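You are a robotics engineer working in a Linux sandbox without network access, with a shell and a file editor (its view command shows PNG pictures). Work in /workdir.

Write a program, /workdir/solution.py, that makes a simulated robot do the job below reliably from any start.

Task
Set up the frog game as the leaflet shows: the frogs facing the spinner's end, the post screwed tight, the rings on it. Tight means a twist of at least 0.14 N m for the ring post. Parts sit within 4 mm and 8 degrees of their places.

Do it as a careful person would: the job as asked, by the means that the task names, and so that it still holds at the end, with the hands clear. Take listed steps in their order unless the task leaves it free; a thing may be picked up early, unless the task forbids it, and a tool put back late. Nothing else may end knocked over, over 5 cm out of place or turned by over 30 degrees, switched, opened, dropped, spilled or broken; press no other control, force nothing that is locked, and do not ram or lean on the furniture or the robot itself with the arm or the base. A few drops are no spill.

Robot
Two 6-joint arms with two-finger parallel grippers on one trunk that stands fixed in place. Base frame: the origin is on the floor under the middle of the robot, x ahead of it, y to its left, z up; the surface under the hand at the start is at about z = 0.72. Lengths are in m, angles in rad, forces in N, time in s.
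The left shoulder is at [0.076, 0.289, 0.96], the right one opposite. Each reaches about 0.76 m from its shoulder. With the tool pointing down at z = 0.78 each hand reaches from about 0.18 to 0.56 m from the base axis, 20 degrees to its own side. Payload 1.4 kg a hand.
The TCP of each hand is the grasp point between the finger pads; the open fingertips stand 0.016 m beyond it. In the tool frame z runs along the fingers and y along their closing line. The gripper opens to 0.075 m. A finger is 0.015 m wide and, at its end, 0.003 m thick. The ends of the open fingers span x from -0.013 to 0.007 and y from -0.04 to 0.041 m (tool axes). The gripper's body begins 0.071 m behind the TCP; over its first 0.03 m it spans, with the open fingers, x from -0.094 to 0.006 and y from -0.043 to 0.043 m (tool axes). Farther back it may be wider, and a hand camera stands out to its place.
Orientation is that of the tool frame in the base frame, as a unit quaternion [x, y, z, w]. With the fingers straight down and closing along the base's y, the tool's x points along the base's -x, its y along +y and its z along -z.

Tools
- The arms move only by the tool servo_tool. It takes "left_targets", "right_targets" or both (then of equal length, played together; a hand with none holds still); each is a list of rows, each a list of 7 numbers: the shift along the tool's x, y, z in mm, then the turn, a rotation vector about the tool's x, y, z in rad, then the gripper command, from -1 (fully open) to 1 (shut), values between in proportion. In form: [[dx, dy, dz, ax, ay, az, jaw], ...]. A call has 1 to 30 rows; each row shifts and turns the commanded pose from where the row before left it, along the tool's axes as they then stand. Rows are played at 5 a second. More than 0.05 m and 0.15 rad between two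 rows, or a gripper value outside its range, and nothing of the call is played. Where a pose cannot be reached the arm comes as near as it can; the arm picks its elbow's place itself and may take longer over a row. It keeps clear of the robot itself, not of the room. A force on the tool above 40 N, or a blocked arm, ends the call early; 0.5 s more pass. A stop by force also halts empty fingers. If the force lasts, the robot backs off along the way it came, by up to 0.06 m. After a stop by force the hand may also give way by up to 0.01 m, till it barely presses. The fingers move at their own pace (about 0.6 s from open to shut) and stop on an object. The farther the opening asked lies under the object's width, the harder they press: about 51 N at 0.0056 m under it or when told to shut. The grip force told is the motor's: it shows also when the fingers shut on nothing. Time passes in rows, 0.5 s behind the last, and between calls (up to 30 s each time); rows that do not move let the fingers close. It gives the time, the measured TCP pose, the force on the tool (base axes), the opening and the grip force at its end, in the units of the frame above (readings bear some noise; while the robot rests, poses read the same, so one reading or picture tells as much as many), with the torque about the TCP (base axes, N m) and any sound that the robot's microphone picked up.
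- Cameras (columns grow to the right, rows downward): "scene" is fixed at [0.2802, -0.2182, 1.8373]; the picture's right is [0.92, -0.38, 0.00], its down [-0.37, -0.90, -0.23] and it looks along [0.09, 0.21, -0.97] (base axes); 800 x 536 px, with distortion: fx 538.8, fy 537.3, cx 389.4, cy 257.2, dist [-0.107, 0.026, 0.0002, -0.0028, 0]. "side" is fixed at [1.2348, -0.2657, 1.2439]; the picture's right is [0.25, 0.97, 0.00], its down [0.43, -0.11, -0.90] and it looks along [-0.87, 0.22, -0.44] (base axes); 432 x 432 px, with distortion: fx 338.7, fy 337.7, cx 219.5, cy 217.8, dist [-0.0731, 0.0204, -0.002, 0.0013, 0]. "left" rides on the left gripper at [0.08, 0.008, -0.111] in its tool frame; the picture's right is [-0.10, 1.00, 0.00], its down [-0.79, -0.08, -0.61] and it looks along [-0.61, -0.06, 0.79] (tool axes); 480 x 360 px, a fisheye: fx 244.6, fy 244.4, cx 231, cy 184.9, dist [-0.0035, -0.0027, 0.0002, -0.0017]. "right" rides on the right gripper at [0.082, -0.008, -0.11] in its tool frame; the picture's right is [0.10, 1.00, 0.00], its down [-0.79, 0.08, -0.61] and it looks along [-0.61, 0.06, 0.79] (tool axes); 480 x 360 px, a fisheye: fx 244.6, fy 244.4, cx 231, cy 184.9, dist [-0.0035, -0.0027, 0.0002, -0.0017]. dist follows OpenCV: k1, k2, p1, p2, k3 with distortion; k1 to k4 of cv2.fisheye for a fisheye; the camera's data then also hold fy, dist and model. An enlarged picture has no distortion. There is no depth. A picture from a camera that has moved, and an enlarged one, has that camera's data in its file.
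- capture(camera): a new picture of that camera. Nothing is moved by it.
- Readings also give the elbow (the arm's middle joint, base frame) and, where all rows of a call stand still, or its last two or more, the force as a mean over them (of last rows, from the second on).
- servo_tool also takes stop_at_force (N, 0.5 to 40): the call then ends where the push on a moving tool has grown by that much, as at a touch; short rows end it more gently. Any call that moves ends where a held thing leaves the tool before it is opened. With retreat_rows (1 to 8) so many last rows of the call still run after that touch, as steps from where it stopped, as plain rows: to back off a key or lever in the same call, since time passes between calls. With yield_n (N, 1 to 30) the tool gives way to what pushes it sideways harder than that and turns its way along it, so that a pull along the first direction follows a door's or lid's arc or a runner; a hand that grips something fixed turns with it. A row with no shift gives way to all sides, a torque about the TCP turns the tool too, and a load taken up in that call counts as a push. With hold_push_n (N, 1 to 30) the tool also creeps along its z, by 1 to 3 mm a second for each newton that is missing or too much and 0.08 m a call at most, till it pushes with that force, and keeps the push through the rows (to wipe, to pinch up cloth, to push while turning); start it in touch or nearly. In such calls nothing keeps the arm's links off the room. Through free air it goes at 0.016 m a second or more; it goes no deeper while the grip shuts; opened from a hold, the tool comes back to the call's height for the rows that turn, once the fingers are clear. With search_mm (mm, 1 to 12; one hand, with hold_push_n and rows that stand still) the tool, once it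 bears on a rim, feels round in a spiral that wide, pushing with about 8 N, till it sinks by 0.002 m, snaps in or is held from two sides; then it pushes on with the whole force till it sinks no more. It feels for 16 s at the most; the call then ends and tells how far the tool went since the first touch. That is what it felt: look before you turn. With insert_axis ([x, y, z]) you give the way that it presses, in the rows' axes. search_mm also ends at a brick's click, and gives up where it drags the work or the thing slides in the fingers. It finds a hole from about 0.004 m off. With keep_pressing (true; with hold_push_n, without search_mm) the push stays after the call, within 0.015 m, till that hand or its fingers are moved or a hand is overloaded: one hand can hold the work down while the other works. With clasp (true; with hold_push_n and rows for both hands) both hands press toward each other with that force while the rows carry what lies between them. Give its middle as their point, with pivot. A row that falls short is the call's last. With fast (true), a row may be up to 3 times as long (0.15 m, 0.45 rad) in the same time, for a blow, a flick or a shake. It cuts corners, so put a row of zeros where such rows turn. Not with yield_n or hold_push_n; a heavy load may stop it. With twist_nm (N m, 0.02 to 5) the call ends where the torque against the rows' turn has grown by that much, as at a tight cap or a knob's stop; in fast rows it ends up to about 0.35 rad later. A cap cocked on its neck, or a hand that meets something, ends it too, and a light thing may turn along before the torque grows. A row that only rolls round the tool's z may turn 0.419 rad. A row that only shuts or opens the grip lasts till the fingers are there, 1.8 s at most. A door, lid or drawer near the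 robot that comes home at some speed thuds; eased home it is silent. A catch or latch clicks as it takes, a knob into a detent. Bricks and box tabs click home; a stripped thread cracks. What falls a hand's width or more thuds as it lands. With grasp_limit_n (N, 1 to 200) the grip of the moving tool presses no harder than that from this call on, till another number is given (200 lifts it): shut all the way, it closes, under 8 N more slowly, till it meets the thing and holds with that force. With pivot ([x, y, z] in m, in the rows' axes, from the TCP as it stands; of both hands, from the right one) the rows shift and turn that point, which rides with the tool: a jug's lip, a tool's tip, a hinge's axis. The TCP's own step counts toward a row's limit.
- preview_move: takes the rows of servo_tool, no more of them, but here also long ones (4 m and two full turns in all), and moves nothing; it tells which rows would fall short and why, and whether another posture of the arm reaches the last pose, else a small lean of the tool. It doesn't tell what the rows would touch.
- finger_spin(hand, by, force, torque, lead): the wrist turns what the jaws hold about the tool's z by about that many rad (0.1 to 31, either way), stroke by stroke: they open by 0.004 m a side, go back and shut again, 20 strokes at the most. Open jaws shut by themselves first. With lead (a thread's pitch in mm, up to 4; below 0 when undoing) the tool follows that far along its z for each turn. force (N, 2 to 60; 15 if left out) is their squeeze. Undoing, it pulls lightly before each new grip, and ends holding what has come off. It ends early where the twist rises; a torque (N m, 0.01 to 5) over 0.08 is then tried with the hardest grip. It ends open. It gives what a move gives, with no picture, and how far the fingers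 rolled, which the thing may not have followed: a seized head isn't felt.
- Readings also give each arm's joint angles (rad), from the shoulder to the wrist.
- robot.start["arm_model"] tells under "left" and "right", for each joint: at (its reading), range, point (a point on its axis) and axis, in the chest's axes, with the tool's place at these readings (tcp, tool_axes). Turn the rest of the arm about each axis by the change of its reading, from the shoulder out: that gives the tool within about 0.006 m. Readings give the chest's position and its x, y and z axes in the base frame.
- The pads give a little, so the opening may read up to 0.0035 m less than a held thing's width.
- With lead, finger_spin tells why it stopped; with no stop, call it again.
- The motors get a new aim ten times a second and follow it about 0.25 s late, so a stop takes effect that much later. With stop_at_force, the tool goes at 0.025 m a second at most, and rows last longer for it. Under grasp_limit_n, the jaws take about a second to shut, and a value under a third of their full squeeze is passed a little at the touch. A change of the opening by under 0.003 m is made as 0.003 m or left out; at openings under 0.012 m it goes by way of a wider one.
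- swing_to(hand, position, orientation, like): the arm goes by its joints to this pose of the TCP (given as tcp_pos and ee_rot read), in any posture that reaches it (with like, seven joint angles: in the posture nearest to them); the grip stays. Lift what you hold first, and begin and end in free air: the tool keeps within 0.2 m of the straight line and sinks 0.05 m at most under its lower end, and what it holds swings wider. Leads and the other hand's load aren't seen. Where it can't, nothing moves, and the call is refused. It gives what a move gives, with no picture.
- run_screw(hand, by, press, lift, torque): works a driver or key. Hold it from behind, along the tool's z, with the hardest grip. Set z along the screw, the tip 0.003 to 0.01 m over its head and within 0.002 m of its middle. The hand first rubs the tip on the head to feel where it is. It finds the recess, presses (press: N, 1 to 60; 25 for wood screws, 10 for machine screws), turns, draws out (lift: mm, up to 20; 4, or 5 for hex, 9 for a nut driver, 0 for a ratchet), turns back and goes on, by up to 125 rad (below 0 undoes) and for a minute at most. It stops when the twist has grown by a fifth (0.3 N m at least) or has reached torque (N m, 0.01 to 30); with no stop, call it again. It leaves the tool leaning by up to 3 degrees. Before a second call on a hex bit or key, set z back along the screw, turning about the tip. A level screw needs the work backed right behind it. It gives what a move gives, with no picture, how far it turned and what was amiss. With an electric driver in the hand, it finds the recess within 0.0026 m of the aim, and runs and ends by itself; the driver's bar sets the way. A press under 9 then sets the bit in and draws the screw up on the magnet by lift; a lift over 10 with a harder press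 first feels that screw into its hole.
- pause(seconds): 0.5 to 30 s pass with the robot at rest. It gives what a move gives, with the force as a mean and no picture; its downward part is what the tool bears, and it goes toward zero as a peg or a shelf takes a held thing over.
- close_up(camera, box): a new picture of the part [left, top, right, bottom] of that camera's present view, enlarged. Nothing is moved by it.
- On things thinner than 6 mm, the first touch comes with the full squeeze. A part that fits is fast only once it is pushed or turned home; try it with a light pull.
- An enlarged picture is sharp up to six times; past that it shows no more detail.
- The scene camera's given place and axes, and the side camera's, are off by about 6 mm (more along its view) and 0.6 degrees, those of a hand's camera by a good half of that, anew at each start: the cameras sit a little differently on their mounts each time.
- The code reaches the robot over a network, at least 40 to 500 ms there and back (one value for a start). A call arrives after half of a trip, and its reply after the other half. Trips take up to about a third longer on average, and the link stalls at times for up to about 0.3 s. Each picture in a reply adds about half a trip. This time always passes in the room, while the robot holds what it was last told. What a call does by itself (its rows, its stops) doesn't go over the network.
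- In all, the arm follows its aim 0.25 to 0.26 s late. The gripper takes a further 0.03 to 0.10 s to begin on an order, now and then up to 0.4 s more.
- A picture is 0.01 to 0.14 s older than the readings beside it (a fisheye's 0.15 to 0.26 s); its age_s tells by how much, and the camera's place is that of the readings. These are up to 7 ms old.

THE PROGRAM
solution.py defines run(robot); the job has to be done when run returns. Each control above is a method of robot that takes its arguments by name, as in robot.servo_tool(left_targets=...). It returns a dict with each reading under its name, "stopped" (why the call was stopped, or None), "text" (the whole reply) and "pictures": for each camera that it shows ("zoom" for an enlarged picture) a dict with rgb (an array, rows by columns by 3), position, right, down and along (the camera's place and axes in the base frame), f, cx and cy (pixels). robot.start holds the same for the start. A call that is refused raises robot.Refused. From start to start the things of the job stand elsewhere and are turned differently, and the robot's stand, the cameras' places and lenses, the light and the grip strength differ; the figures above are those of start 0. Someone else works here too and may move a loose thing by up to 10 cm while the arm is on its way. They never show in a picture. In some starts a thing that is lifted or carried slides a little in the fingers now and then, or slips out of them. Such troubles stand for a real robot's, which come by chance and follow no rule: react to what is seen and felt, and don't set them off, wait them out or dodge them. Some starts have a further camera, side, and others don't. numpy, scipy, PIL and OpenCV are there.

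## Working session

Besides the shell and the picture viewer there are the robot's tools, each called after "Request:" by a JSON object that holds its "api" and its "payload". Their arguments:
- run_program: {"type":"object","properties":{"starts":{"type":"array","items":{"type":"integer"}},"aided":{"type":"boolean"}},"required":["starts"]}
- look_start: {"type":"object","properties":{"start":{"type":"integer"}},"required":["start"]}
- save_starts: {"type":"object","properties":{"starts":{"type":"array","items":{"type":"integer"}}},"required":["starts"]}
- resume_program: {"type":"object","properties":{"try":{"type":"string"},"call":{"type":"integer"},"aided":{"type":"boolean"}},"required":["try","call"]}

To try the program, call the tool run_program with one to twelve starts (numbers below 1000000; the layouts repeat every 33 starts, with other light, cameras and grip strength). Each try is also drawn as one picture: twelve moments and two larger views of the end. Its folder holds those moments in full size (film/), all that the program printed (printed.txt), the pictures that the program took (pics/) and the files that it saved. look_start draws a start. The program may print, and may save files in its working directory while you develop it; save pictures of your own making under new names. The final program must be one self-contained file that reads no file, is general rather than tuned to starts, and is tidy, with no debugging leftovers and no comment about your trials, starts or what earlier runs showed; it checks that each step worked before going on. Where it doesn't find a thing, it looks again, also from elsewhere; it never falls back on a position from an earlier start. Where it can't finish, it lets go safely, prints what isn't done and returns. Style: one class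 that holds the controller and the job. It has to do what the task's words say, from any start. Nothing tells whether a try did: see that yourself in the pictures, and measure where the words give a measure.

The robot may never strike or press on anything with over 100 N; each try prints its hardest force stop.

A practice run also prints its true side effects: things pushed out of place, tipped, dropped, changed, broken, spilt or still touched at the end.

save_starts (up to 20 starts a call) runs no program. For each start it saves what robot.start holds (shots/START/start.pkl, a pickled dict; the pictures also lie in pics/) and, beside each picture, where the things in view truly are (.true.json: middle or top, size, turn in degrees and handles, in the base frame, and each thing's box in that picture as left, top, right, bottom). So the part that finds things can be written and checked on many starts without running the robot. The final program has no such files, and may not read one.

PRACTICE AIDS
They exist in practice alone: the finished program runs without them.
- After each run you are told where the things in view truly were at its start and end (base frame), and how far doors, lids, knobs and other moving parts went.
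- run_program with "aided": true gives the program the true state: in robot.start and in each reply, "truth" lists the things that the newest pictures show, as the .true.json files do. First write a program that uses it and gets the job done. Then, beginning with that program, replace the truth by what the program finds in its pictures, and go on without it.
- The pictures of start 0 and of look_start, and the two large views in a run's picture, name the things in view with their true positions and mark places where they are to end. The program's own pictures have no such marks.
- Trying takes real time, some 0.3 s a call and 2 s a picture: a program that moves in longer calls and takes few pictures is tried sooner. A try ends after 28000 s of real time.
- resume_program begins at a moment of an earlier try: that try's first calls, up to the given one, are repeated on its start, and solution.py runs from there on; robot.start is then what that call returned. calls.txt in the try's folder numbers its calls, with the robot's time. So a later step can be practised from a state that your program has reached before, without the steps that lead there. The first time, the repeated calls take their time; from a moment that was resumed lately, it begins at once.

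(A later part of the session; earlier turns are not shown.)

```bash
cd /workdir; cat src/f_control.py; sed -n 240,288p src/h_handle.py
```

```text
class FrogGame:
    """The controller and the job."""

    def __init__(self, robot):
        self.robot = robot
        self.kinds = make_kinds()
        self.lenses = robot.start['pictures']
        self.scene = camera_told(self.lenses['scene'])
        self.arms = [self.make_arm(hand) for hand in HANDS]
        self.things = []
        self.plate = relief(trunk_shape(), np.eye(4))
        self.guard = height_maps([relief(trunk_shape(), shift(x=-2 * MM, z=10 * MM))], 0.0)
        self.read(robot.start)
        for arm in self.arms:
            self.resync(arm)

    # ------------------------------------------------------------ the arms

    def make_arm(self, hand):
        told = pose_read(self.robot.start, hand)
        return Record(hand=hand, offsets=np.zeros(6), base=np.eye(4), bias=np.zeros(6), opening=OPEN, held=None,
                      slack=np.zeros(6), load=np.zeros(6),
                      mount=inverse(told) @ camera_told(self.lenses[hand]), mount_support=0.0,
                      body=hand_points(hand), parked=False, failures=0)

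    def read(self, reply):
        self.reply = reply
        for arm in self.arms:
            if arm.hand + '_tcp_pos' in reply:
                arm.q = ((joints_read(reply, arm.hand) + arm_joints(arm.hand, pose_read(reply, arm.hand))[0]) / 2
                         - BACKLASH * np.clip((arm.slack + arm.load) / PLAY, -1, 1))
                arm.width, arm.twist = reply[arm.hand + '_gripper_width'], reply[arm.hand + '_moment'][2]
        return reply

    def resync(self, arm):
        """Takes the arm's command to stand where the arm is."""
        arm.aim, arm.slack, arm.load, arm.push = arm.q, np.zeros(6), np.zeros(6), np.zeros(6)
        arm.command = arm_chain(arm.hand, arm.q + arm.bias)[0]

    def tool(self, arm, q=None):
        """The true pose of the tool, as far as the arm is calibrated."""
        return arm.base @ arm_chain(arm.hand, (arm.q if q is None else q) + arm.offsets)[0]

    def joints(self, arm, T):
        return arm_joints(arm.hand, inverse(arm.base) @ T, arm.offsets)

    def rows(self, arm, aims, loads, openings):
        """Rows that take the joints through aims, leading by their friction and by the loads they are to bear."""
        rows = []
        for q, load, opening in zip(aims, loads, openings):
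            arm.slack = np.clip(arm.slack + 10 * (q + load - arm.aim - arm.load), -PLAY, PLAY)
            command = arm_chain(arm.hand, q + arm.bias + arm.slack + load)[0]
            start, count = arm.command, max(1, int(np.ceil(row_length(arm.command, command) / 1.1)))
            for k in range(count):
                step = gap(arm.command, blend(start, command, (k + 1) / count))
                arm.command = nudge(arm.command, step)
                rows.append([float(v) for v in (*step[:3] / MM, *step[3:], np.clip(1 - 2 * opening / OPEN, -1, 1))])
            arm.aim, arm.load, arm.opening = q, load, opening
        return rows

    def play(self, arm, aims, loads=None, openings=None):
        loads = np.zeros((len(aims), 6)) if loads is None else loads
        openings = np.broadcast_to(arm.opening if openings is None else openings, len(aims))
        self.send(arm, self.rows(arm, aims, loads, openings))

    def send(self, arm, rows):
        arm.parked = False
        for first in range(0, len(rows), 30):
            reply = self.read(self.robot.servo_tool(**{arm.hand + '_targets': rows[first:first + 30]}))
            if reply['stopped'] or 'out of reach' in reply['text']:
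                outward = unit((self.tool(arm)[:3, 3] - arm_base(arm.hand)) * (1, 1, 0))
                self.anchor(arm, 0.03 * outward * ("robot's body" in reply['text']))
                raise RuntimeError(f"the {arm.hand} arm was stopped: {reply['stopped'] or 'out of reach'}")
        if self.slipped(arm):
            raise RuntimeError(f'the {arm.held.kind.name} has slipped')

    def anchor(self, arm, step):
        """Commands an arm outright to where it is, or to a step from there, so that its command is known again."""
        self.resync(arm)
        goal = pose(step) @ arm.command
        with contextlib.suppress(self.robot.Refused):
            self.read(self.robot.swing_to(hand=arm.hand, position=goal[:3, 3].tolist(),
                                          orientation=Rotation.from_matrix(goal[:3, :3]).as_quat().tolist(),
                                          like=list(self.reply[arm.hand + '_joint angles'])))
            arm.aim, arm.command = arm.q, goal

    def slipped(self, arm):
        return arm.held is not None and arm.opening == 0 and arm.width < arm.least_width

    def learn(self, arm):
        """After a move through free air: puts what the joints missed down to their load, unless it is too much."""
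        off = (self.tool(arm) - self.tool(arm, arm.aim))[:3, 3]
        if off[2] > 0.015 or np.linalg.norm(off) > 0.028:
            self.anchor(arm, np.maximum(0.025 * unit(off), (-1, -1, 0.01)))
            raise RuntimeError(f'the {arm.hand} hand has met something')
        miss = arm.aim - arm.q
        bias = np.clip(arm.bias + miss - 0.7 * np.clip(miss, -0.005, 0.005), -0.06, 0.06)
        arm.slack = np.clip(arm.slack + miss - (bias - arm.bias), -PLAY, PLAY)
        arm.aim, arm.bias = arm.q, bias

    def follow(self, arm, path, speed=1.0, opening=None, free=True):
        """Moves along a path of joint angles from the present aim on; speed is in longest rows, for all or each."""
        path = np.array([arm.aim, *path])
        tools = [arm_chain(arm.hand, q)[0] for q in path]
        way = np.cumsum(np.r_[0, np.array([row_length(a, b) + 1e-9 for a, b in zip(tools, tools[1:])]) / speed])
        ends = paced(way[-1])
        self.play(arm, np.array([np.interp(ends, way, column) for column in path.T]).T, openings=opening)
        if free:
            self.learn(arm)

    def line(self, arm, *goals):
        """The joint path along straight lines through tool poses."""
        tools, start = [], self.tool(arm, arm.aim)
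        for goal in goals:
            count = int(3 * row_length(start, goal)) + 1
            tools += [pose(start[:3, 3] + (goal - start)[:3, 3] * share, blend(start, goal, share)[:3, :3])
                      for share in np.arange(1, count + 1) / count]
            start = goal
        path, room = self.joints(arm, np.array(tools))
        if room.min() < -0.04:
            raise RuntimeError(f'the {arm.hand} arm cannot reach along its way')
        return path

    def glide(self, arm, *goals, **how):
        self.follow(arm, self.line(arm, *goals), **how)

    def settle(self, arm, goal, within):
        """Brings the tool to a pose in free air, to within so many metres."""
        for _ in range(4):
            miss = gap(self.tool(arm), goal)
            if np.linalg.norm(miss[:3]) + 0.04 * np.linalg.norm(miss[3:]) < within:
                return
            self.glide(arm, goal, speed=0.5)

    def jaws(self, arm, opening):
        arm.opening = opening
        self.send(arm, [[0.0] * 6 + [float(1 - 2 * opening / OPEN)]])

    def press(self, arm, *stages):
        """Takes the held part through stages: a pose, the wrench that it is to exert there, and a count of rows."""
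        aims, loads = [], []
        start, back = self.tool(arm, arm.aim) @ arm.grip, inverse(arm.grip)
        for goal, push, count in stages:
            push = np.kron(np.eye(2), goal[:3, :3]) @ push
            for share in np.arange(1, count + 1) / count:
                T = blend(start, goal, share)
                aims.append(self.joints(arm, T @ back)[0])
                slopes = arm_slopes(arm.hand, aims[-1] + arm.offsets, apply(inverse(arm.base), T[:3, 3]))
                loads.append(slopes.T @ (arm.push + share * (push - arm.push)) / STIFFNESS)
            start, arm.push = goal, push
        self.play(arm, aims, loads)

    def give(self, arm, tool, point):
        """How far a point that rides on the tool yields for each newton (base axes)."""
        slopes = arm_slopes(arm.hand, self.joints(arm, tool)[0] + arm.offsets, apply(inverse(arm.base), point))[:3]
        return slopes / STIFFNESS @ slopes.T

    def relax(self, arm, opening=None):
        """Takes all push off the arm where it stands, and then sets its jaws."""
        arm.aim, arm.slack, arm.load, arm.push = arm.q, np.zeros(6), np.zeros(6), np.zeros(6)
        self.play(arm, [arm.q] * 2, openings=[arm.opening, arm.opening if opening is None else opening])

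    def maps(self, without=(), more=()):
        """Height maps of all that stands or last stood on the table, of the robot's own trunk and of more reliefs."""
        for thing in self.standing(without):
            if thing.relief is None or np.abs(gap(thing.relief[0], thing.T)).max() > 0.001:
                thing.relief = thing.T, relief(thing.kind.model, thing.T)
        last_seen = [thing for thing in self.missing() if thing.relief]
        return height_maps([self.plate, *more] + [thing.relief[1] for thing in self.standing(without) + last_seen])

    def clearance(self, arm, tools, maps, openings=None, load=None):
        """The least room under the hand at each tool pose, for each berth; load are more points that ride along.

        The robot guards its trunk by its readings, so near the trunk the hand also needs room where it is read to be.
        """
        openings = np.broadcast_to(arm.opening if openings is None else openings, len(tools))
        points, margin = arm.body.points + arm.body.opening * openings[:, None, None], arm.body.margin
        if load is not None:
            points = np.concatenate([points, np.broadcast_to(load, (len(tools), *load.shape))], 1)
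            margin = np.r_[margin, np.zeros(len(load))]
        placed = points @ tools[:, :3, :3].transpose(0, 2, 1) + tools[:, None, :3, 3]
        room = (headroom(maps, placed) - margin).min(-1)
        near = np.flatnonzero(((placed[..., 0] < 0.2) & (placed[..., 2] < 0.92)).any(1) & (room[0] > 0))
        for k, q in zip(near, self.joints(arm, tools[near])[0]):
            room[:, k] = np.minimum(room[:, k], headroom(self.guard, apply(arm_chain(arm.hand, q)[0], points[k])).min(-1))
        return room

    def travel(self, arm, goal, opening=None):
        """Takes the tool to a far pose: up out of the things, over them by the joints, and down."""
        maps = self.maps()
        load = apply(arm.grip, arm.held.kind.skin) if arm.held else None
        widest = max(arm.opening, opening or 0)

        def room_along(path):
            return self.clearance(arm, np.array([self.tool(arm, q) for q in path]), maps, widest, load)[2]

        def ascent(T):
            path, room = self.joints(arm, np.array([shift(z=z) @ T for z in np.arange(0, 0.2, 0.008)]))
            done = (room_along(path) > 0.015) | (np.r_[room[1:], -1] < min(room[0], 0.03))
            return path[:np.argmax(done) + 1]

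        def detours(q):
            """Free ways to stay at q, or to lift or unfold the arm from there."""
            low, high = np.minimum(JOINT_LOW + (0, 0.1, 0.45, 0, 0, 0), q), np.maximum(JOINT_HIGH - 0.1, q)
            ways = [np.linspace(q, np.clip(q + count * np.array(step), low, high), count + 1) for count in (2, 4, 8, 14)
                    for step in ((0, -0.035, 0, 0.035, 0, 0), (0, 0, -0.04, 0.04, 0, 0))]
            return [q[None]] + [way for way in ways for room in [room_along(way)] if room.min() >= min(room[0], 0.012)]

        up, down = ascent(self.tool(arm, arm.aim)), ascent(goal)[::-1]
        count = int(np.abs(down[0] - up[-1]).max() / 0.04) + 4
        wanted = np.minimum(0.012 + 0.012 * np.minimum(np.arange(count), np.arange(count)[::-1]), 0.03)
        best, path = -np.inf, None
        for start, end in sorted(itertools.product(detours(up[-1]), detours(down[0])), key=lambda ends: sum(map(len, ends))):
            over = np.linspace(start[-1], end[-1], count)
            spare = (room_along(over) - wanted).min()
            if spare > best:
                best, path = spare, np.concatenate([up, start, over, end[::-1], down])
            if spare >= 0:
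                break
        if best < 0: self.note('tight way', spare=best / MM)
        self.follow(arm, path, np.interp(room_along(path), (0.005, 0.03), (0.4, 1.0)), opening)

    def park(self, arm):
        if not arm.parked:
            side = SIDE[arm.hand]
            self.travel(arm, pose((0.15, 0.53 * side, 1.02), turn(Z * side * 1.2) @ turn(-Y * 0.3) @ DOWN))
            arm.parked = True

    def take_over(self, arm):
        """Makes way for an arm."""
        for other in self.arms:
            if other is not arm:
                self.park(other)

        arm.least_width, arm.grip = EMPTY, inverse(arm.origin) @ shift(z=-0.03) @ T
        self.travel(arm, self.reach_over(arm, arm.origin, 0.05))
        for height in np.linspace(0.04, 0, 6):
            self.glide(arm, self.reach_over(arm, arm.origin, height), speed=0.3, free=False)
            if (self.tool(arm) - self.tool(arm, arm.aim))[2, 3] > 4 * MM:
                break
        self.let_go(arm, T)
        thing.T, thing.lost = arm.source, True

    # ------------------------------------------------------------ bringing the tray within reach

    def strain(self, T, picks):
        """How hard the boards are to put in with the tray at T, given the cost of each grip at the rack."""
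        total = 0.0
        for name, base, place in (step for step in STEPS if step[0] in BOARDS):
            kind, least = self.kinds[name], np.inf
            goals = shift(z=0.025) @ T @ (DECK if base == 'deck' else np.eye(4)) @ place @ kind.symmetry
            for arm, costs in zip(self.arms, picks[name]):
                tools = goals[:, None] @ kind.grips[np.isfinite(costs)]
                room = self.joints(arm, tools)[1]
                least = np.min(costs[np.isfinite(costs)] + 2 * (1 + tools[..., 2, 2]) + 0.2 / np.maximum(room, 0.1)
                               + 20 * np.maximum(0.1 - room, 0), initial=least)
            total += np.clip(least - EASY, 0, 30)
        return total

    def plan_drag(self):
        """The pull at one of its walls that helps the most and leaves the tray near its place; None if none helps."""
        tray, kind, maps = self.tray, self.tray.kind, self.maps([self.tray])
        picks = {name: np.min([self.rate_picks(board, self.maps([board])) for board in self.loose(name)], axis=0)
                 for name in BOARDS}
        best, grabs = Record(cost=self.strain(tray.T, picks) - 0.6, way=None), self.rate_picks(tray, maps)
        pads, rim = np.round(kind.grips[:, :3] @ np.r_[PAD * MM, 1], 4), kind.model.rows[:, :3] * (1, 1, 0)
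        for point in np.unique(pads, axis=0) if best.cost > 0 else ():
            costs = np.where((pads == point).all(1), grabs, np.inf)
            side, grip = np.unravel_index(np.argmin(costs), costs.shape)
            for S in turns(Z, 24) if costs.min() < 5 else ():
                places = [tray.T]
                for length in np.arange(1, 8) * 0.01:
                    places.append(dragged(places[-1], point, 0.01 * S[:3, 0]))
                    moved = gap(self.home, places[-1])
                    if (np.linalg.norm(moved[:2]) > 0.038 or abs(moved[5]) > 20 * DEG
                            or headroom(maps, apply(places[-1], rim))[1].min() < -MM):
                        break
                    cost = self.strain(places[-1], picks) + 0.1 * costs.min() + 8 * length
                    if cost < best.cost and np.isfinite(self.rate_places(self.arms[side], kind, places, HOVER, maps, [grip])).all():
                        best = Record(cost=cost, arm=self.arms[side], grip=grip, point=point, way=length * S[:3, 0])
        return None if best.way is None else best

    def drag(self, arm, point, way):
```

```bash
cd /workdir; cat src/g_look.py
```

```text
    # ------------------------------------------------------------ looking

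    def shoot(self, arm, points):
        """An enlarged picture of these points, by an arm's camera or, with no arm, by the scene camera."""
        name = arm.hand if arm else 'scene'
        camera = self.tool(arm) @ arm.mount if arm else self.scene
        reply = self.robot.close_up(camera=name, box=zoom_box(self.lenses[name], apply(inverse(camera), points)))
        return make_view(reply['pictures']['zoom'], camera)

    def add(self, name, T, lost=False, rack=None):
        """Takes a thing, and the name of its rack, into the books; for one that is lost, T is where to begin looking."""
        kind = self.kinds[name]
        self.things.append(Record(kind=kind, T=T, lost=lost, fallen=False, placed=name == 'tray', rack=rack, relief=None,
                                  wear={hand: np.zeros(len(kind.grips)) for hand in HANDS}))
        return self.things[-1]

    def standing(self, without=()):
        """The things whose places are known and that no hand holds."""
        without = [id(thing) for thing in (*without, *[arm.held for arm in self.arms])]
        return [thing for thing in self.things if not thing.lost and id(thing) not in without]

    def missing(self):
        return [thing for thing in self.things if thing.lost]

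    def fingers(self, arm):
        return fingers_shape(round(max(arm.width, 0) / MM * 2) / 2), self.tool(arm)

    def screens(self, arm, without=()):
        """All that may hide something from a camera."""
        found = [(thing.kind.model, thing.T) for thing in self.standing(without)]
        for one in self.arms if arm else ():
            if one is arm or not one.parked:
                found.append(self.fingers(one))
                if one.held and not any(one.held is thing for thing in without):
                    found.append((one.held.kind.model, self.tool(one) @ one.grip))
        return found

    def update(self, thing, seen, about):
        """Shifts and turns a thing on its level to where a point of it was seen; the game or a rack moves as one."""
        before, after = apply(thing.T, about), apply(seen, about)
        change = shift(*after[:2]) @ spin(Z * turn_of(seen @ thing.T.T)[2]) @ shift(*-before[:2])
        game = thing.placed and (thing is self.tray or thing is self.deck)
        for other in self.things:
            if other is thing or (game and other.placed) or (thing.rack and other.rack == thing.rack):
                other.T = change @ other.T

    def locate(self, arm, view, thing, reach):
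        """Fits a standing thing: where it is thought to be or, if that suits less well, within reach of there."""
        kind = thing.kind
        screens = self.screens(arm, [thing])
        height, tilt = (0.8, 0.3) if thing.placed else (1.5, 0.8)
        step = 1.0 if kind.name == 'ring' else np.degrees(0.005 / kind.radius)
        trust = spread((3, 3, height), (tilt, tilt, step / 2))
        fit = refine(view, kind.model, thing.T, thing.T, in_frame(trust, thing.T), screens, (6, 4, 2.5, 1.4, 0.8))
        if fit.support < 0.88:
            count = int(min(reach / 0.008, 180 / step))
            guesses = turned(thing.T, step * np.arange(-count, count + 1), kind.middle)
            moved = hunt(view, kind.model, guesses, reach, trust, screens, step)
            fit = moved if moved.support > fit.support + 0.02 else fit
        fit.good = fit.support > kind.known and fit.count > 25
        self.note('locate ' + kind.name, view, kind.model, fit, screens, off=gap(thing.T, fit.T) / ([MM] * 3 + [DEG] * 3))
        return fit

    def insist(self, arm, view, thing, reach):
        """The pose at which an arm sees a thing; the thing counts as lost if it is not seen."""
        fit = self.locate(arm, view, thing, reach)
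        if not fit.good:
            thing.lost = True
            raise RuntimeError(f'the {thing.kind.name} is not seen where it was')
        return fit.T

    def see_base(self, arm, view, base, sure=True):
        """The pose at which an arm sees the tray or the deck; the deck stands in for a tray that it hides."""
        shown = base
        if self.deck.placed and len(seen_edges(view, base.kind.model, base.T, self.screens(arm, [base])).uv) < 120:
            shown = self.deck
        if sure:
            return self.insist(arm, view, shown, 0.015) @ inverse(shown.T) @ base.T
        fit = self.locate(arm, view, shown, 0.015)
        return fit.T @ inverse(shown.T) @ base.T if fit.good else base.T

    def find_large(self, view, name, middle, height, yaw, model=None, without=()):
        """Finds a large thing in the scene camera's overview: first about where it is looked for, then all over."""
        model, screens = model or self.kinds[name].model, self.screens(None, without)
        for places, angles in (([(0, -0.1), (0, 0.1)], np.arange(-25, 26, 5)),
                               (itertools.product((-0.12, 0.12), (-0.45, -0.15, 0.15, 0.45)), np.arange(0, 360, 5))):
            guesses = [T for place in places for T in turned(pose((*np.add(middle, place), height)), yaw + angles)]
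            fit = hunt(view, model, guesses, 0.17, spread((30, 30, 8), (0.6, 0.6, 8)), screens, 5)
            if fit.support > 0.42:
                close = self.shoot(None, around(apply(fit.T, model.corners), 0.03))
                fit = refine(close, model, fit.T, fit.T, spread((10, 10, 8), (0.6, 0.6, 2)), screens, (6, 4, 2, 1.3, 0.8))
                if fit.support > 0.55:
                    return upright(pose(on_level(close, fit.T[:3, 3], height), fit.T[:3, :3]))
        raise RuntimeError(f'the {name} was not found')

    def overview(self):
        for arm in self.arms:
            self.park(arm)
        return self.shoot(None, np.array(list(itertools.product((0.22, 0.7), (-0.45, 0.58), [TABLE]))))

    def survey(self):
        """Finds the tray, the deck and the two racks with what stands in them."""
        view = self.overview()
        self.tray = self.add('tray', self.find_large(view, 'tray', (0.48, 0.05), TABLE + 2 * MM, -90))
        self.home, middle = self.tray.T, self.tray.T[:2, 3]
        T = self.find_large(view, 'deck', middle + (0, 0.3), TABLE + 30 * MM, -90)
        self.deck = self.add('deck', T, rack='stand')
        self.add('stand', T, rack='stand')
        T = self.find_large(view, 'full rack', middle + (0.05, -0.25), TABLE, 0)
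        for name, y, z in [('rack', 0, 0)] + [(name, y, 6) for name, y in RACKED]:
            self.add(name, T @ at(0, y, z), rack='rack')
        T = self.find_large(view, 'full leg rack', middle + (-0.15, 0.27), TABLE, -90)
        for name, x, z in [('leg rack', 0, 0)] + [('leg', x, 5) for x in LEG_SLOTS]:
            self.add(name, T @ at(x, 0, z), rack='leg rack')
        for name in (name for name, _, _ in STEPS if name in SMALL_PARTS):
            self.add(name, pose((*middle - (0.05, 0.27), TABLE)), lost=True)

    def find_moved(self, group):
        """Finds a large thing anew, or a rack with what stands in it; gives whether it has moved."""
        first, old = group[0], group[0].T
        model = first.kind.model if len(group) == 1 else shape(
            [block(apply(inverse(old) @ thing.T, hull) / MM, thing.kind.stuff, pitch=3)
             for thing in group for hull in thing.kind.model.hulls[:None if thing is first else 1]])
        T = self.find_large(self.overview(), first.kind.name, old[:2, 3], old[2, 3], heading(old) / DEG, model,
                            [thing for thing in self.things if thing.placed and first.placed] + group)
        self.update(first, T, np.zeros(3))
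        return np.abs(apply(T, model.corners) - apply(old, model.corners)).max() > 0.015

    def find_again(self, thing):
        """Looks for a lost thing: where it was, from another side, then round about."""
        skin = apply(thing.T, thing.kind.skin)
        arm = self.go_and_see(skin, max(0.24, 2 * thing.kind.radius), [arm for arm in self.arms if not arm.held],
                              avoid=[(self.tool(arm) @ arm.mount)[:3, 3] for arm in self.arms],
                              face=thing.T[:3, :3] @ thing.kind.face)
        if arm:
            view = self.shoot(arm, around(skin, 0.11))
            fit = self.locate(arm, view, thing, 0.03)
            if fit.good and not self.overlaps(thing.kind, fit.T, [t for t in self.things if t.placed and thing.placed]):
                self.update(thing, fit.T, thing.kind.middle)
                thing.lost = False
                return
        if thing is self.tray or thing is self.deck:
            self.find_moved([self.deck if self.deck.placed else thing])
            thing.lost = False
            return
        if thing.rack and self.find_moved([other for other in self.things if other.rack == thing.rack]):
            thing.lost = False
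            return
        thing.placed, thing.rack, thing.fallen = False, None, True
        if arm:
            self.spot(view, self.screens(arm))
        if thing.lost:
            self.search_scene(thing.T[:2, 3])
            self.search_by_hand(thing.T[:2, 3])

    def spot(self, view, screens):
        """Finds the lost things that a picture shows loose on the table."""
        for stuff in sorted({thing.kind.stuff for thing in self.missing()}):
            radii = [thing.kind.radius for thing in self.missing() if thing.kind.stuff == stuff]
            for ray in seeds(view, stuff, max(min(radii), 0.018), screens)[:4 + len(radii)]:
                best, enough = None, 0.68
                for thing in {thing.kind.name: thing for thing in self.missing()}.values():
                    kind = thing.kind
                    if kind.stuff == stuff and (best is None or best[1].support < enough):
                        fit = self.fit_on_table(view, kind, kind.rests + kind.falls * thing.fallen, ray, screens)
                        if fit.share > 0.45 and fit.support > kind.known + 0.3 * (1 - fit.share) and (
                                best is None or fit.support > best[1].support):
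                            best = thing, fit
                if best and not self.overlaps(best[0].kind, best[1].T):
                    thing, fit = best
                    thing.T, thing.lost = resting(thing.kind, fit.T, view=view), False
                    screens = screens + [(thing.kind.model, thing.T)]
                    self.note('spot ' + thing.kind.name, view, thing.kind.model, fit, at=thing.T[:3, 3] / MM)

    def overlaps(self, kind, T, without=()):
        """Whether a thing at T would take up the room of one that is known."""
        core = apply(T, kind.middle + 0.6 * (kind.skin - kind.middle))
        return any(np.mean(outside(model, apply(inverse(U), core)) < -0.8 * MM) > 0.15
                   for model, U in self.screens(None, without))

    def fit_on_table(self, view, kind, rests, ray, screens):
        """The best fit of a kind, in any of these rests and turned any way, about where a ray meets the table."""
        fits = []
        for rest in rests:
            middle = apply(rest, kind.middle)
            place = on_level(view, view.camera[:3, 3] + ray, TABLE + middle[2])
            if not framed(view, place, 0.02):
                return NO_FIT
            period = next((a for a in (15, 60, 90, 180) if alike(kind, rest, spin(Z * a * DEG) @ rest)), 360)
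            step = period / np.ceil(period * DEG * kind.radius / 0.007)
            guesses = turned(pose(place - middle) @ rest, np.arange(0, period, step), kind.middle)
            fits.append(hunt(view, kind.model, guesses, 0.02, spread((10, 10, 4), (1.5, 1.5, 10)), screens, step))
        return max(fits, key=lambda fit: fit.support)

    def open_spots(self, focus):
        """Spots all over the free part of the table, and how far each is from the focus."""
        spots = np.array(list(itertools.product(np.arange(0.2, 0.77, 0.02), np.arange(-0.56, 0.6, 0.02), [TABLE + 0.01])))
        spots = spots[headroom(self.maps(), spots)[2] > 0]
        return spots, np.linalg.norm(spots[:, :2] - focus, axis=1)

    def search_scene(self, focus):
        """Looks for the lost things by the scene camera, from the focus outward."""
        for arm in self.arms:
            self.park(arm)
        spots, far = self.open_spots(focus)
        left = np.ones(len(spots), bool)
        while self.missing() and np.count_nonzero(left & (far < 0.36)) > 8:
            middle = spots[left & (np.linalg.norm(spots - spots[left][np.argmin(far[left])], axis=1) < 0.2)].mean(0)
            view = self.shoot(None, around(middle, 0.17))
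            self.note('search', view)
            self.spot(view, self.screens(None))
            left &= ~framed(view, spots, 0.035) & (np.linalg.norm(spots - middle, axis=1) > 0.1)

    def search_by_hand(self, focus):
        """The same by the hands' cameras, first where the scene camera cannot see."""
        spots, far = self.open_spots(focus)
        for left in (~self.in_sight(spots, self.scene[:3, 3]) & (far < 0.45), np.ones(len(spots), bool)):
            for _ in range(6):
                if self.missing() and left.any():
                    crowd = (np.linalg.norm(spots[left, None] - spots[left], axis=2) < 0.07).sum(1)
                    middle = spots[left][np.argmax(crowd * (1 - far[left]))]
                    left = left & (np.linalg.norm(spots - middle, axis=1) > 0.05)
                    arm = self.go_and_see(around(middle, 0.04), 0.28)
                    if arm:
                        view = self.shoot(arm, around(middle, 0.15))
                        self.note('search', view)
                        self.spot(view, self.screens(arm))
                        left &= ~(framed(view, spots, 0.035) & self.in_sight(spots, view.camera[:3, 3]))

    def in_sight(self, points, eye, without=(), more=()):
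        seen = np.ones(len(points), bool)
        for model, T in (*self.screens(None, without), *more):
            seen &= ~hidden(model, apply(inverse(T), points), apply(inverse(T), eye), 2 * MM)
        return seen

    def go_and_see(self, points, distance, arms=None, without=(), avoid=(), face=np.zeros(3), beside=None):
        """Takes a hand's camera to where it sees most of these points, and a face with that normal; gives that arm.

        The other arm makes way, unless it is given as beside: then this one keeps to its own side.
        """
        options, hands = [], [self.fingers(beside)] if beside else []
        for arm in arms or self.arms:
            tools, joints = self.viewpoints(arm, points.mean(0), (distance, 1.25 * distance))
            sights = tools[:, :3, :3] @ SIGHT
            costs = (0.3 * np.abs(joints - arm.q).max(1) + 3 * (1 + sights[:, 2]) + 0.5 * arm.parked
                     + 10 * np.maximum(0.5 - np.abs(sights @ face), 0))
            if beside:
                reach = SIDE[arm.hand] * (tools[:, 1, :3] @ arm.body.points.T + tools[:, 1, 3:])
                taken = SIDE[arm.hand] * np.r_[apply(self.tool(beside), beside.body.points), points][:, 1]
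                costs[reach.min(1) < taken.max() + 0.03] = np.inf
            for k in np.argsort(costs)[:min(60, np.isfinite(costs).sum()):2]:
                eye = (tools[k] @ arm.mount)[:3, 3]
                unseen = 1 - self.in_sight(points, eye, without, hands).mean()
                again = sum(np.linalg.norm(eye - old) < 0.08 for old in avoid)
                options.append((costs[k] + 6 * unseen + 3 * again, len(options), arm, tools[k]))
        if options:
            _, _, arm, tool = min(options)
            if not beside:
                self.take_over(arm)
            self.travel(arm, tool)
            return arm

    def viewpoints(self, arm, point, distances, margin=0.03, sight=SIGHT):
        """Tool poses in free air from which a line of sight of the arm's camera meets a point, and their joints."""
        toward = point - arm_base(arm.hand)
        swing = turn(Z * np.arctan2(toward[1], toward[0]))
        tools = []
        for tilt, lean, roll in itertools.product(range(0, 61, 15), (-24, 0, 24), range(-100, 101, 25)):
            axes = swing @ turn(-Y * tilt * DEG) @ turn(X * lean * DEG) @ turn(Z * roll * DEG) @ DOWN
            tools += [pose(point - axes @ (arm.mount[:3, 3] + distance * sight), axes) for distance in distances]
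        tools = np.array(tools)
        q, room = self.joints(arm, tools)
        good = (room > 0.12) & ((tools[:, :3, :3] @ sight)[:, 2] < -0.6)
        good[good] = self.clearance(arm, tools[good], self.maps(), OPEN)[2] > margin
        return tools[good], q[good]

    def fit_mount(self, arm):
        """Finds how the hand's camera truly sits, from where it sees the fingers."""
        model, tool = self.fingers(arm)
        view = self.shoot(arm, apply(tool, around(model.rows[:, :3], 0.008)))
        fits = [hunt(view, model, [pose(view.camera[:3, 2] * depth * MM) @ tool], 6 * MM, spread(3, 0.4), level=False)
                for depth in (-6, -3, 0, 3, 6)]
        fit = max(fits, key=lambda fit: fit.support)
        self.note('mount', view, model, fit, at=(inverse(fit.T) @ view.camera)[:3, 3] / MM)
        if fit.support > arm.mount_support:
            arm.mount, arm.mount_support = inverse(fit.T) @ view.camera, fit.support

    def solve_errors(self, arm, sightings):
        """Fits the joints' offsets and the pose of the arm's base to camera poses; gives each sighting's misfit."""
        errors = np.zeros(11)
        for _ in range(5):
            arm.offsets = errors[:6]
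            arm.base = pose(arm_base(arm.hand) + errors[6:9], turn(np.r_[errors[9:], 0])) @ pose(-arm_base(arm.hand))
            info = np.diag(1 / np.repeat((0.06, 0.015, 0.015), (6, 3, 2)) ** 2)
            pull, misfits = -info @ errors, []
            for q, camera in sightings:
                tool, seen = self.tool(arm, q), camera @ inverse(arm.mount)
                miss = np.r_[(seen - tool)[:3, 3], turn_of(seen @ tool.T)] / SIGHTING
                J = error_slopes(arm.hand, q + arm.offsets)
                info, pull = info + J.T @ J, pull + J.T @ miss
                misfits.append(np.linalg.norm(miss))
            errors = errors + np.linalg.solve(info, pull)
        return info, misfits

    def calibrate(self, arm):
        """Finds the errors of an arm's readings by looking at the tray from several sides."""
        self.take_over(arm)
        tray, sightings, tried = self.tray, [], []
        middle = apply(tray.T, (0, 0, 20 * MM))
        while len(tried) < 12:
            info, misfits = self.solve_errors(arm, sightings)
            if len(sightings) >= 5:
                self.note('misfits', m=np.array(misfits), off=arm.offsets * 1e3, base=gap(np.eye(4), arm.base) * 1e3)
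                if max(misfits) < 5 and arm.mount_support > 0.55:
                    return
                del sightings[int(np.argmax(misfits))]
                continue
            for_mount = bool(sightings) and arm.mount_support < 0.85
            if for_mount:
                tools, joints = self.viewpoints(arm, middle - 12 * MM * Z, (0.23, 0.26), sight=unit(-arm.mount[:3, 3]))
            else:
                tools, joints = self.viewpoints(arm, middle, (0.25, 0.3), 0.03 if sightings else 0.05)
            gains = [np.linalg.slogdet(info + J.T @ J)[1] - 0.6 * np.abs(q - arm.q).max()
                     - 9 * sum(np.abs(q - old).max() < 0.3 for old in tried)
                     for q in joints for J in [error_slopes(arm.hand, q)]]
            best = int(np.argmax(gains))
            tried.append(joints[best])
            self.travel(arm, tools[best], 52 * MM)
            if for_mount:
                self.fit_mount(arm)
            view = self.shoot(arm, apply(tray.T, tray.kind.model.corners))
            away = unit(middle - view.camera[:3, 3])
            guesses = [pose(away * depth * MM) @ T for depth in (-24, -12, 0, 12, 24) for T in turned(tray.T, range(-8, 9, 4))]
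            fit = hunt(view, tray.kind.model, guesses, 0.06, spread(20, 4), self.screens(arm, [tray]), 4, level=False)
            self.note('cal', view, tray.kind.model, fit)
            if fit.support > 0.72 and fit.share > 0.25:
                sightings.append((arm.q, tray.T @ inverse(fit.T) @ view.camera))
        raise RuntimeError(f'the {arm.hand} arm could not be calibrated')
```

```bash
cd /workdir; for d in runs/*; do if [ -f $d/trace.txt ]; then n=$(grep -c "slipped\|not seen" $d/trace.txt); if [ $n -gt 0 ]; then echo "$d: $(grep -h "TROUBLE" $d/trace.txt | sed 's/TROUBLE the //' | tr '\n' ';' | cut -c1-420)"; fi; fi; done; ls runs | tr '\n' ' '
```

```text
runs/019_start0: 
runs/020_start0: 
runs/038_start1: [451 919s] back board is not seen where it was ;[592 1203s] tray is not seen where it was ;[599 1227s] tray is not seen where it was ;[608 1253s] tray is not seen where it was ;[615 1276s] tray is not seen where it was ;
runs/039_start2: [510 1014s] back board is not seen where it was ;[516 1030s] right arm was stopped: out of reach ;[521 1042s] back board is not seen where it was ;[528 1057s] back board is not seen where it was ;[535 1071s] back board is not seen where it was ;
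runs/041_start3: [337 705s] right arm was stopped: stopped in row 6 (right hand): the held thing left the tool; the commanded pose is now the measured one ;[346 723s] right arm was stopped: stopped in row 6 (right hand): the held thing left the tool; the commanded pose is now the measured one ;[361 756s] right arm was stopped: stopped in row 3 (right hand): the arm was blocked; the commanded pose is now the measured one ;[369 775s] d
runs/049_start12: [403 889s] small frog is not seen where it was ;
runs/050_start13: [532 1165s] ring is not seen where it was ;
001_start0 003_start0 004_start0 005_start0 006_start0 006_start10 006_start6 007_start0 008_start1 008_start6 009_start1 010_start0 010_start5 011_start0 012_start1 012_start10 012_start11 012_start2 012_start3 012_start4 012_start5 012_start6 012_start7 012_start8 012_start9 013_start0 014_start0 015_start0 016_start0 017_start0 018_start0 019_start0 020_start0 021_start0 022_start3 023_start0 024_start0 025_start0 026_start0 027_start0 028_start0 029_start0 030_start0 031_start0 032_start0 033_start0 034_start0 035_start0 036_start0 037_start0 038_start1 039_start2 040_start3 041_start3 042_start3 043_start3 044_start3 045_start3 046_start0 047_start3 048_start3 049_start12 050_start13 051_start14 052_start15 053_start16 054_start17 055_start15 
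```

```bash
cd /workdir; grep -n -B7 -A6 "TROUBLE" runs/054*/trace.txt | cut -c1-200 | head -120; grep -h "REPLY" runs/04[5-9]*/trace.txt runs/05*/trace.txt | cut -c1-220 | sed 's/^\[[0-9]*\] //' | sort | uniq -c | sort -rn | head
```

```text
28-== checkpoint -1 call 34 cpu 36
29-== checkpoint 0 call 34 cpu 36
30-[34 98s] plan spinner hand=left cost=11.75 rest=True tilt=44.0 rough=True
31-[37 113s] locate spinner sup=0.77 n=224 sh=1.00 off=[-5.08 -3.8   1.94 -0.18  1.14  0.01]
32-[39 117s] at grip index=259 closing=-75.0 miss=[ 1.61  0.78  0.29 -0.06  0.2   0.1 ]
33-[40 118s] shut width=19.2 force=50.0 miss=[ 1.31  0.7   0.32 -0.01  0.12  0.09]
34-[42] REPLY stopped in row 5 (left hand): the held thing left the tool; the commanded pose is now the measured one []
35:[43 124s] TROUBLE the left arm was stopped: stopped in row 5 (left hand): the held thing left the tool; the commanded pose is now the measured one 
36-[44 126s] plan divider hand=left cost=2.49 rest=False tilt=42.0 rough=False
37-[46 131s] locate divider sup=0.96 n=259 sh=0.95 off=[ 3.63 -2.28  2.49 -0.19 -1.11  0.32]
38-[48 136s] edge-on sup=0.95 n=127 sh=1.00 off=[ 0.16  2.28  0.31 -0.57  0.8  -0.16]
39-[53 144s] at grip index=31 closing=90.0 miss=[ 3.69 -0.3   0.63 -0.    0.4   0.06]
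40-[54 145s] shut width=5.2 force=50.2 miss=[ 1.53 -0.68  0.16  0.07  0.28 -0.01]
41-[57 150s] held divider sup=0.94 n=52 sh=0.96 off=[-0.97  0.26  0.19  0.1   0.17  0.29] slid=False
--
161-[203 443s] shut width=10.4 force=49.5 miss=[ 0.63 -0.05  0.6  -0.11 -0.15 -0.18]
162-[206 451s] held post sup=0.92 n=66 sh=0.34 off=[ 0.59 -0.1  -0.6   0.13 -0.41 -0.02] slid=False
163-[210 458s] plan post hand=right cost=5.69 rest=True tilt=47.5 rough=False
164-[212 468s] locate post sup=0.85 n=200 sh=1.00 off=[ 0.81  1.18  0.35  0.43 -0.75  0.49]
165-[218 477s] at grip index=894 closing=-90.0 miss=[-0.79 -0.62  0.1   0.09 -0.26 -0.09]
166-[219 478s] shut width=10.4 force=50.3 miss=[-1.16 -0.48  0.15  0.18 -0.24 -0.12]
167-[221] REPLY stopped in row 19 (right hand): the held thing left the tool; the commanded pose is now the measured one []
168:[222 487s] TROUBLE the right arm was stopped: stopped in row 19 (right hand): the held thing left the tool; the commanded pose is now the measured one 
169-[225 492s] locate post sup=0.45 n=221 sh=1.00 off=[33.01 -4.56 -0.5   0.47 -1.12 -7.75]
170-[225 492s] spot post sup=0.79 n=210 sh=1.00 at=[ 360.21 -216.98  733.6 ]
171-[225 492s] plan post hand=right cost=11.79 rest=True tilt=26.54 rough=False
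172-[227 506s] locate post sup=0.88 n=158 sh=0.94 off=[ 1.63 -2.02  4.46  0.39  0.1  -0.27]
173-[233 514s] at grip index=979 closing=105.0 miss=[-0.13  1.37 -1.22 -0.22  0.03  0.29]
174-[234 515s] shut width=10.0 force=49.6 miss=[-2.45 -1.28 -0.58  0.38 -0.61 -0.07]
--
179-[251 558s] shut width=10.4 force=49.9 miss=[-2.    0.13  0.31  0.05 -0.38 -0.18]
180-[254 567s] held post sup=0.92 n=63 sh=0.43 off=[-0.06 -0.08  1.83 -0.25 -0.8  -0.01] slid=False
181-[258 574s] plan post hand=left cost=1.14 rest=False tilt=0.0 rough=False
182-[260 582s] locate post sup=0.89 n=200 sh=1.00 off=[-0.93 -1.43 -2.15  0.34 -0.51 -0.26]
183-[262 585s] at grip index=873 closing=90.0 miss=[-0.3   0.54 -0.29 -0.17  0.28 -0.08]
184-[263 586s] shut width=10.4 force=49.9 miss=[-0.25  0.86  0.28  0.01  0.22 -0.08]
185-[264] REPLY stopped in row 5 (left hand): the held thing left the tool; the commanded pose is now the measured one []
186:[265 589s] TROUBLE the left arm was stopped: stopped in row 5 (left hand): the held thing left the tool; the commanded pose is now the measured one 
187-[268 594s] locate post sup=0.91 n=111 sh=1.00 off=[-4.45  4.97  0.95 -0.04  0.58  0.34]
188-[268 594s] plan post hand=left cost=1.14 rest=False tilt=0.0 rough=False
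189-[270 597s] locate post sup=0.88 n=200 sh=1.00 off=[ 3.03 -0.08 -1.8   0.34 -0.72  0.69]
190-[272 601s] at grip index=873 closing=90.0 miss=[-0.12  0.25  0.62 -0.08  0.08 -0.19]
191-[273 602s] shut width=10.4 force=50.2 miss=[-0.21  0.22  1.4  -0.23 -0.05 -0.06]
192-[276 611s] held post sup=0.84 n=157 sh=0.79 off=[-0.95 -0.06 -0.5   0.19  0.16  0.03] slid=False
      2 REPLY stopped in row 5 (left hand): the held thing left the tool; the commanded pose is now the measured one []
      1 REPLY stopped in row 9 (right hand): the held thing left the tool; the commanded pose is now the measured one []
      1 REPLY stopped in row 8 (right hand): the held thing left the tool; the commanded pose is now the measured one []
      1 REPLY stopped in row 24 (right hand): the arm was blocked (arm near the robot's body); the commanded pose is now the measured one []
      1 REPLY stopped in row 19 (right hand): the held thing left the tool; the commanded pose is now the measured one []
```

```bash
cd /workdir; for d in runs/03[4-9]* runs/04* runs/05*; do if [ -f $d/trace.txt ]; then echo "== $d $(tail -n1 $d/printed.txt | cut -c1-80)"; grep -h "TROUBLE\|slid=True" $d/trace.txt | cut -c1-150 | sed 's/; the commanded.*//' | head -12; fi; done
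```

```text
== runs/034_start0 FAILED the post did not get tight
== runs/035_start0 FAILED no way was found to take the post to its place
== runs/036_start0 
== runs/037_start0 
[543 1045s] held back board sup=0.78 n=82 sh=0.68 off=[-7.83  0.4  -4.18  0.57  0.02 -0.  ] slid=True
[638 1216s] held ring sup=0.93 n=108 sh=0.87 off=[-0.72 -0.96 -1.3  -4.83  4.44 -0.  ] slid=True
== runs/038_start1 FAILED the tray is not seen where it was
[421 858s] held back board sup=0.83 n=58 sh=0.63 off=[ 3.39  0.4  -2.4   0.37 -4.49 -0.5 ] slid=True
[451 919s] TROUBLE the back board is not seen where it was 
[466 945s] held back board sup=0.83 n=58 sh=0.64 off=[ 3.73  0.5  -1.91  0.4  -4.92 -0.46] slid=True
[468 948s] held back board sup=0.85 n=62 sh=0.65 off=[ 2.83  0.41 -1.17  0.15 -3.92 -0.25] slid=True
[592 1203s] TROUBLE the tray is not seen where it was 
[599 1227s] TROUBLE the tray is not seen where it was 
[608 1253s] TROUBLE the tray is not seen where it was 
[615 1276s] TROUBLE the tray is not seen where it was 
== runs/039_start2 FAILED the back board is not seen where it was
[135 291s] held leg sup=0.84 n=141 sh=0.75 off=[ 0.01  1.15 -1.71 -2.18  0.04  0.24] slid=True
[154 324s] held leg sup=0.99 n=120 sh=0.79 off=[ 0.46  0.73  1.06  1.4  -0.24  0.1 ] slid=True
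[156 327s] held leg sup=0.99 n=120 sh=0.79 off=[ 0.06  0.33 -0.08  0.04  0.01  0.07] slid=True
[169 346s] held leg sup=0.96 n=132 sh=0.84 off=[ 0.   -1.68  0.07 -5.82  0.17 -0.02] slid=True
[185 376s] held leg sup=1.00 n=122 sh=0.80 off=[-0.33  1.03  0.1   4.79  0.14  0.02] slid=True
[187 378s] held leg sup=0.96 n=122 sh=0.80 off=[ 0.03 -0.18  0.05  0.37 -0.04 -0.01] slid=True
[197 393s] held leg sup=0.98 n=132 sh=0.84 off=[-0.14 -1.38  0.17 -4.93  0.25 -0.03] slid=True
[199 396s] held leg sup=1.00 n=120 sh=0.79 off=[-0.02  1.63 -0.13  4.51 -0.1   0.06] slid=True
[209 412s] held leg sup=0.97 n=122 sh=0.80 off=[ 0.24 -0.21 -0.05 -0.08 -0.18 -0.01] slid=True
[229 446s] held leg sup=0.86 n=142 sh=0.75 off=[ 0.79 -0.57 -1.84 -0.05  2.8   0.1 ] slid=True
[488 970s] held spinner sup=0.77 n=168 sh=0.91 off=[-0.07 -5.78  0.44  3.46 -0.76 -0.06] slid=True
[510 1014s] TROUBLE the back board is not seen where it was 
== runs/040_start3 RuntimeError: the right arm was stopped: out of reach
[193 421s] TROUBLE the right arm was stopped: out of reach 
[195 432s] TROUBLE the right arm was stopped: out of reach 
[197 442s] TROUBLE the right arm was stopped: out of reach 
[199 453s] TROUBLE the right arm was stopped: out of reach 
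[201 456s] TROUBLE the right arm was stopped: out of reach 
[203 459s] TROUBLE the right arm was stopped: out of reach 
[205 462s] TROUBLE the right arm was stopped: out of reach 
[207 465s] TROUBLE the right arm was stopped: out of reach 
== runs/041_start3 FAILED no large frog was found
[337 705s] TROUBLE the right arm was stopped: stopped in row 6 (right hand): the held thing left the tool
[346 723s] TROUBLE the right arm was stopped: stopped in row 6 (right hand): the held thing left the tool
[361 756s] TROUBLE the right arm was stopped: stopped in row 3 (right hand): the arm was blocked
[369 775s] TROUBLE the deck is not seen where it was 
[376 799s] TROUBLE the right arm was stopped: out of reach 
[378 805s] TROUBLE the right arm was stopped: stopped in row 15 (right hand): the held thing left the tool
[411 874s] TROUBLE the right arm was stopped: out of reach 
[450 953s] TROUBLE no large frog was found 
[489 1038s] TROUBLE no large frog was found 
== runs/042_start3 
== runs/043_start3 FAILED no way was found to take the large frog to its place
[338 709s] TROUBLE the right arm was stopped: stopped in row 4 (right hand): the held thing left the tool
[341 715s] TROUBLE no way was found to take the large frog to its place 
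[342 722s] TROUBLE no way was found to take the large frog to its place 
[343 724s] TROUBLE no way was found to take the large frog to its place 
[344 726s] TROUBLE no way was found to take the large frog to its place 
== runs/044_start3 
== runs/045_start3 FAILED the right arm was stopped: out of reach
[358 754s] TROUBLE the right arm was stopped: stopped in row 8 (right hand): the held thing left the tool
[375 799s] held small frog sup=0.92 n=214 sh=0.87 off=[ 4.76 -0.03  1.43  0.43 -1.77 -0.12] slid=True
[404 858s] TROUBLE the right arm was stopped: stopped in row 24 (right hand): the arm was blocked (arm near the robot's body)
[407 867s] TROUBLE the right arm was stopped: out of reach 
[410 873s] TROUBLE the right arm was stopped: out of reach 
[413 879s] TROUBLE the right arm was stopped: out of reach 
[416 886s] TROUBLE the right arm was stopped: out of reach 
== runs/046_start0 5 right -0.3680009506429837 0.7706928053088019 right hand would fall short: row 
== runs/047_start3 AssertionError: ('/workdir/runs/045_start3/ck_0401_10_841.40.pkl', 848.9)
== runs/048_start3 DONE
[381 807s] TROUBLE the right arm was stopped: stopped in row 9 (right hand): the held thing left the tool
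== runs/049_start12 DONE
[110 244s] held leg sup=0.91 n=130 sh=0.80 off=[ 0.33  2.48 -0.65 -3.26  0.13  0.06] slid=True
[186 381s] held leg sup=0.91 n=149 sh=0.98 off=[  2.25 -29.41   5.87 -11.9   -1.02   0.72] slid=True
[403 889s] TROUBLE the small frog is not seen where it was 
[475 1045s] held spinner sup=0.85 n=172 sh=0.91 off=[-0.1  -7.21  2.86  2.89 -0.3   0.2 ] slid=True
== runs/050_start13 DONE
[532 1165s] TROUBLE the ring is not seen where it was 
== runs/051_start14 DONE
[127 284s] held leg sup=0.85 n=138 sh=0.78 off=[-0.21 -0.13  0.12 -2.01  0.58 -0.01] slid=True
== runs/052_start15 DONE
== runs/053_start16 DONE
[288 614s] TROUBLE the post could not be taken on its stud 
== runs/054_start17 DONE
[43 124s] TROUBLE the left arm was stopped: stopped in row 5 (left hand): the held thing left the tool
[222 487s] TROUBLE the right arm was stopped: stopped in row 19 (right hand): the held thing left the tool
[265 589s] TROUBLE the left arm was stopped: stopped in row 5 (left hand): the held thing left the tool
[498 1085s] held spinner sup=0.72 n=195 sh=0.87 off=[-4.31 -6.27 -0.6  -3.6   4.36  1.21] slid=True
== runs/055_start15 
```

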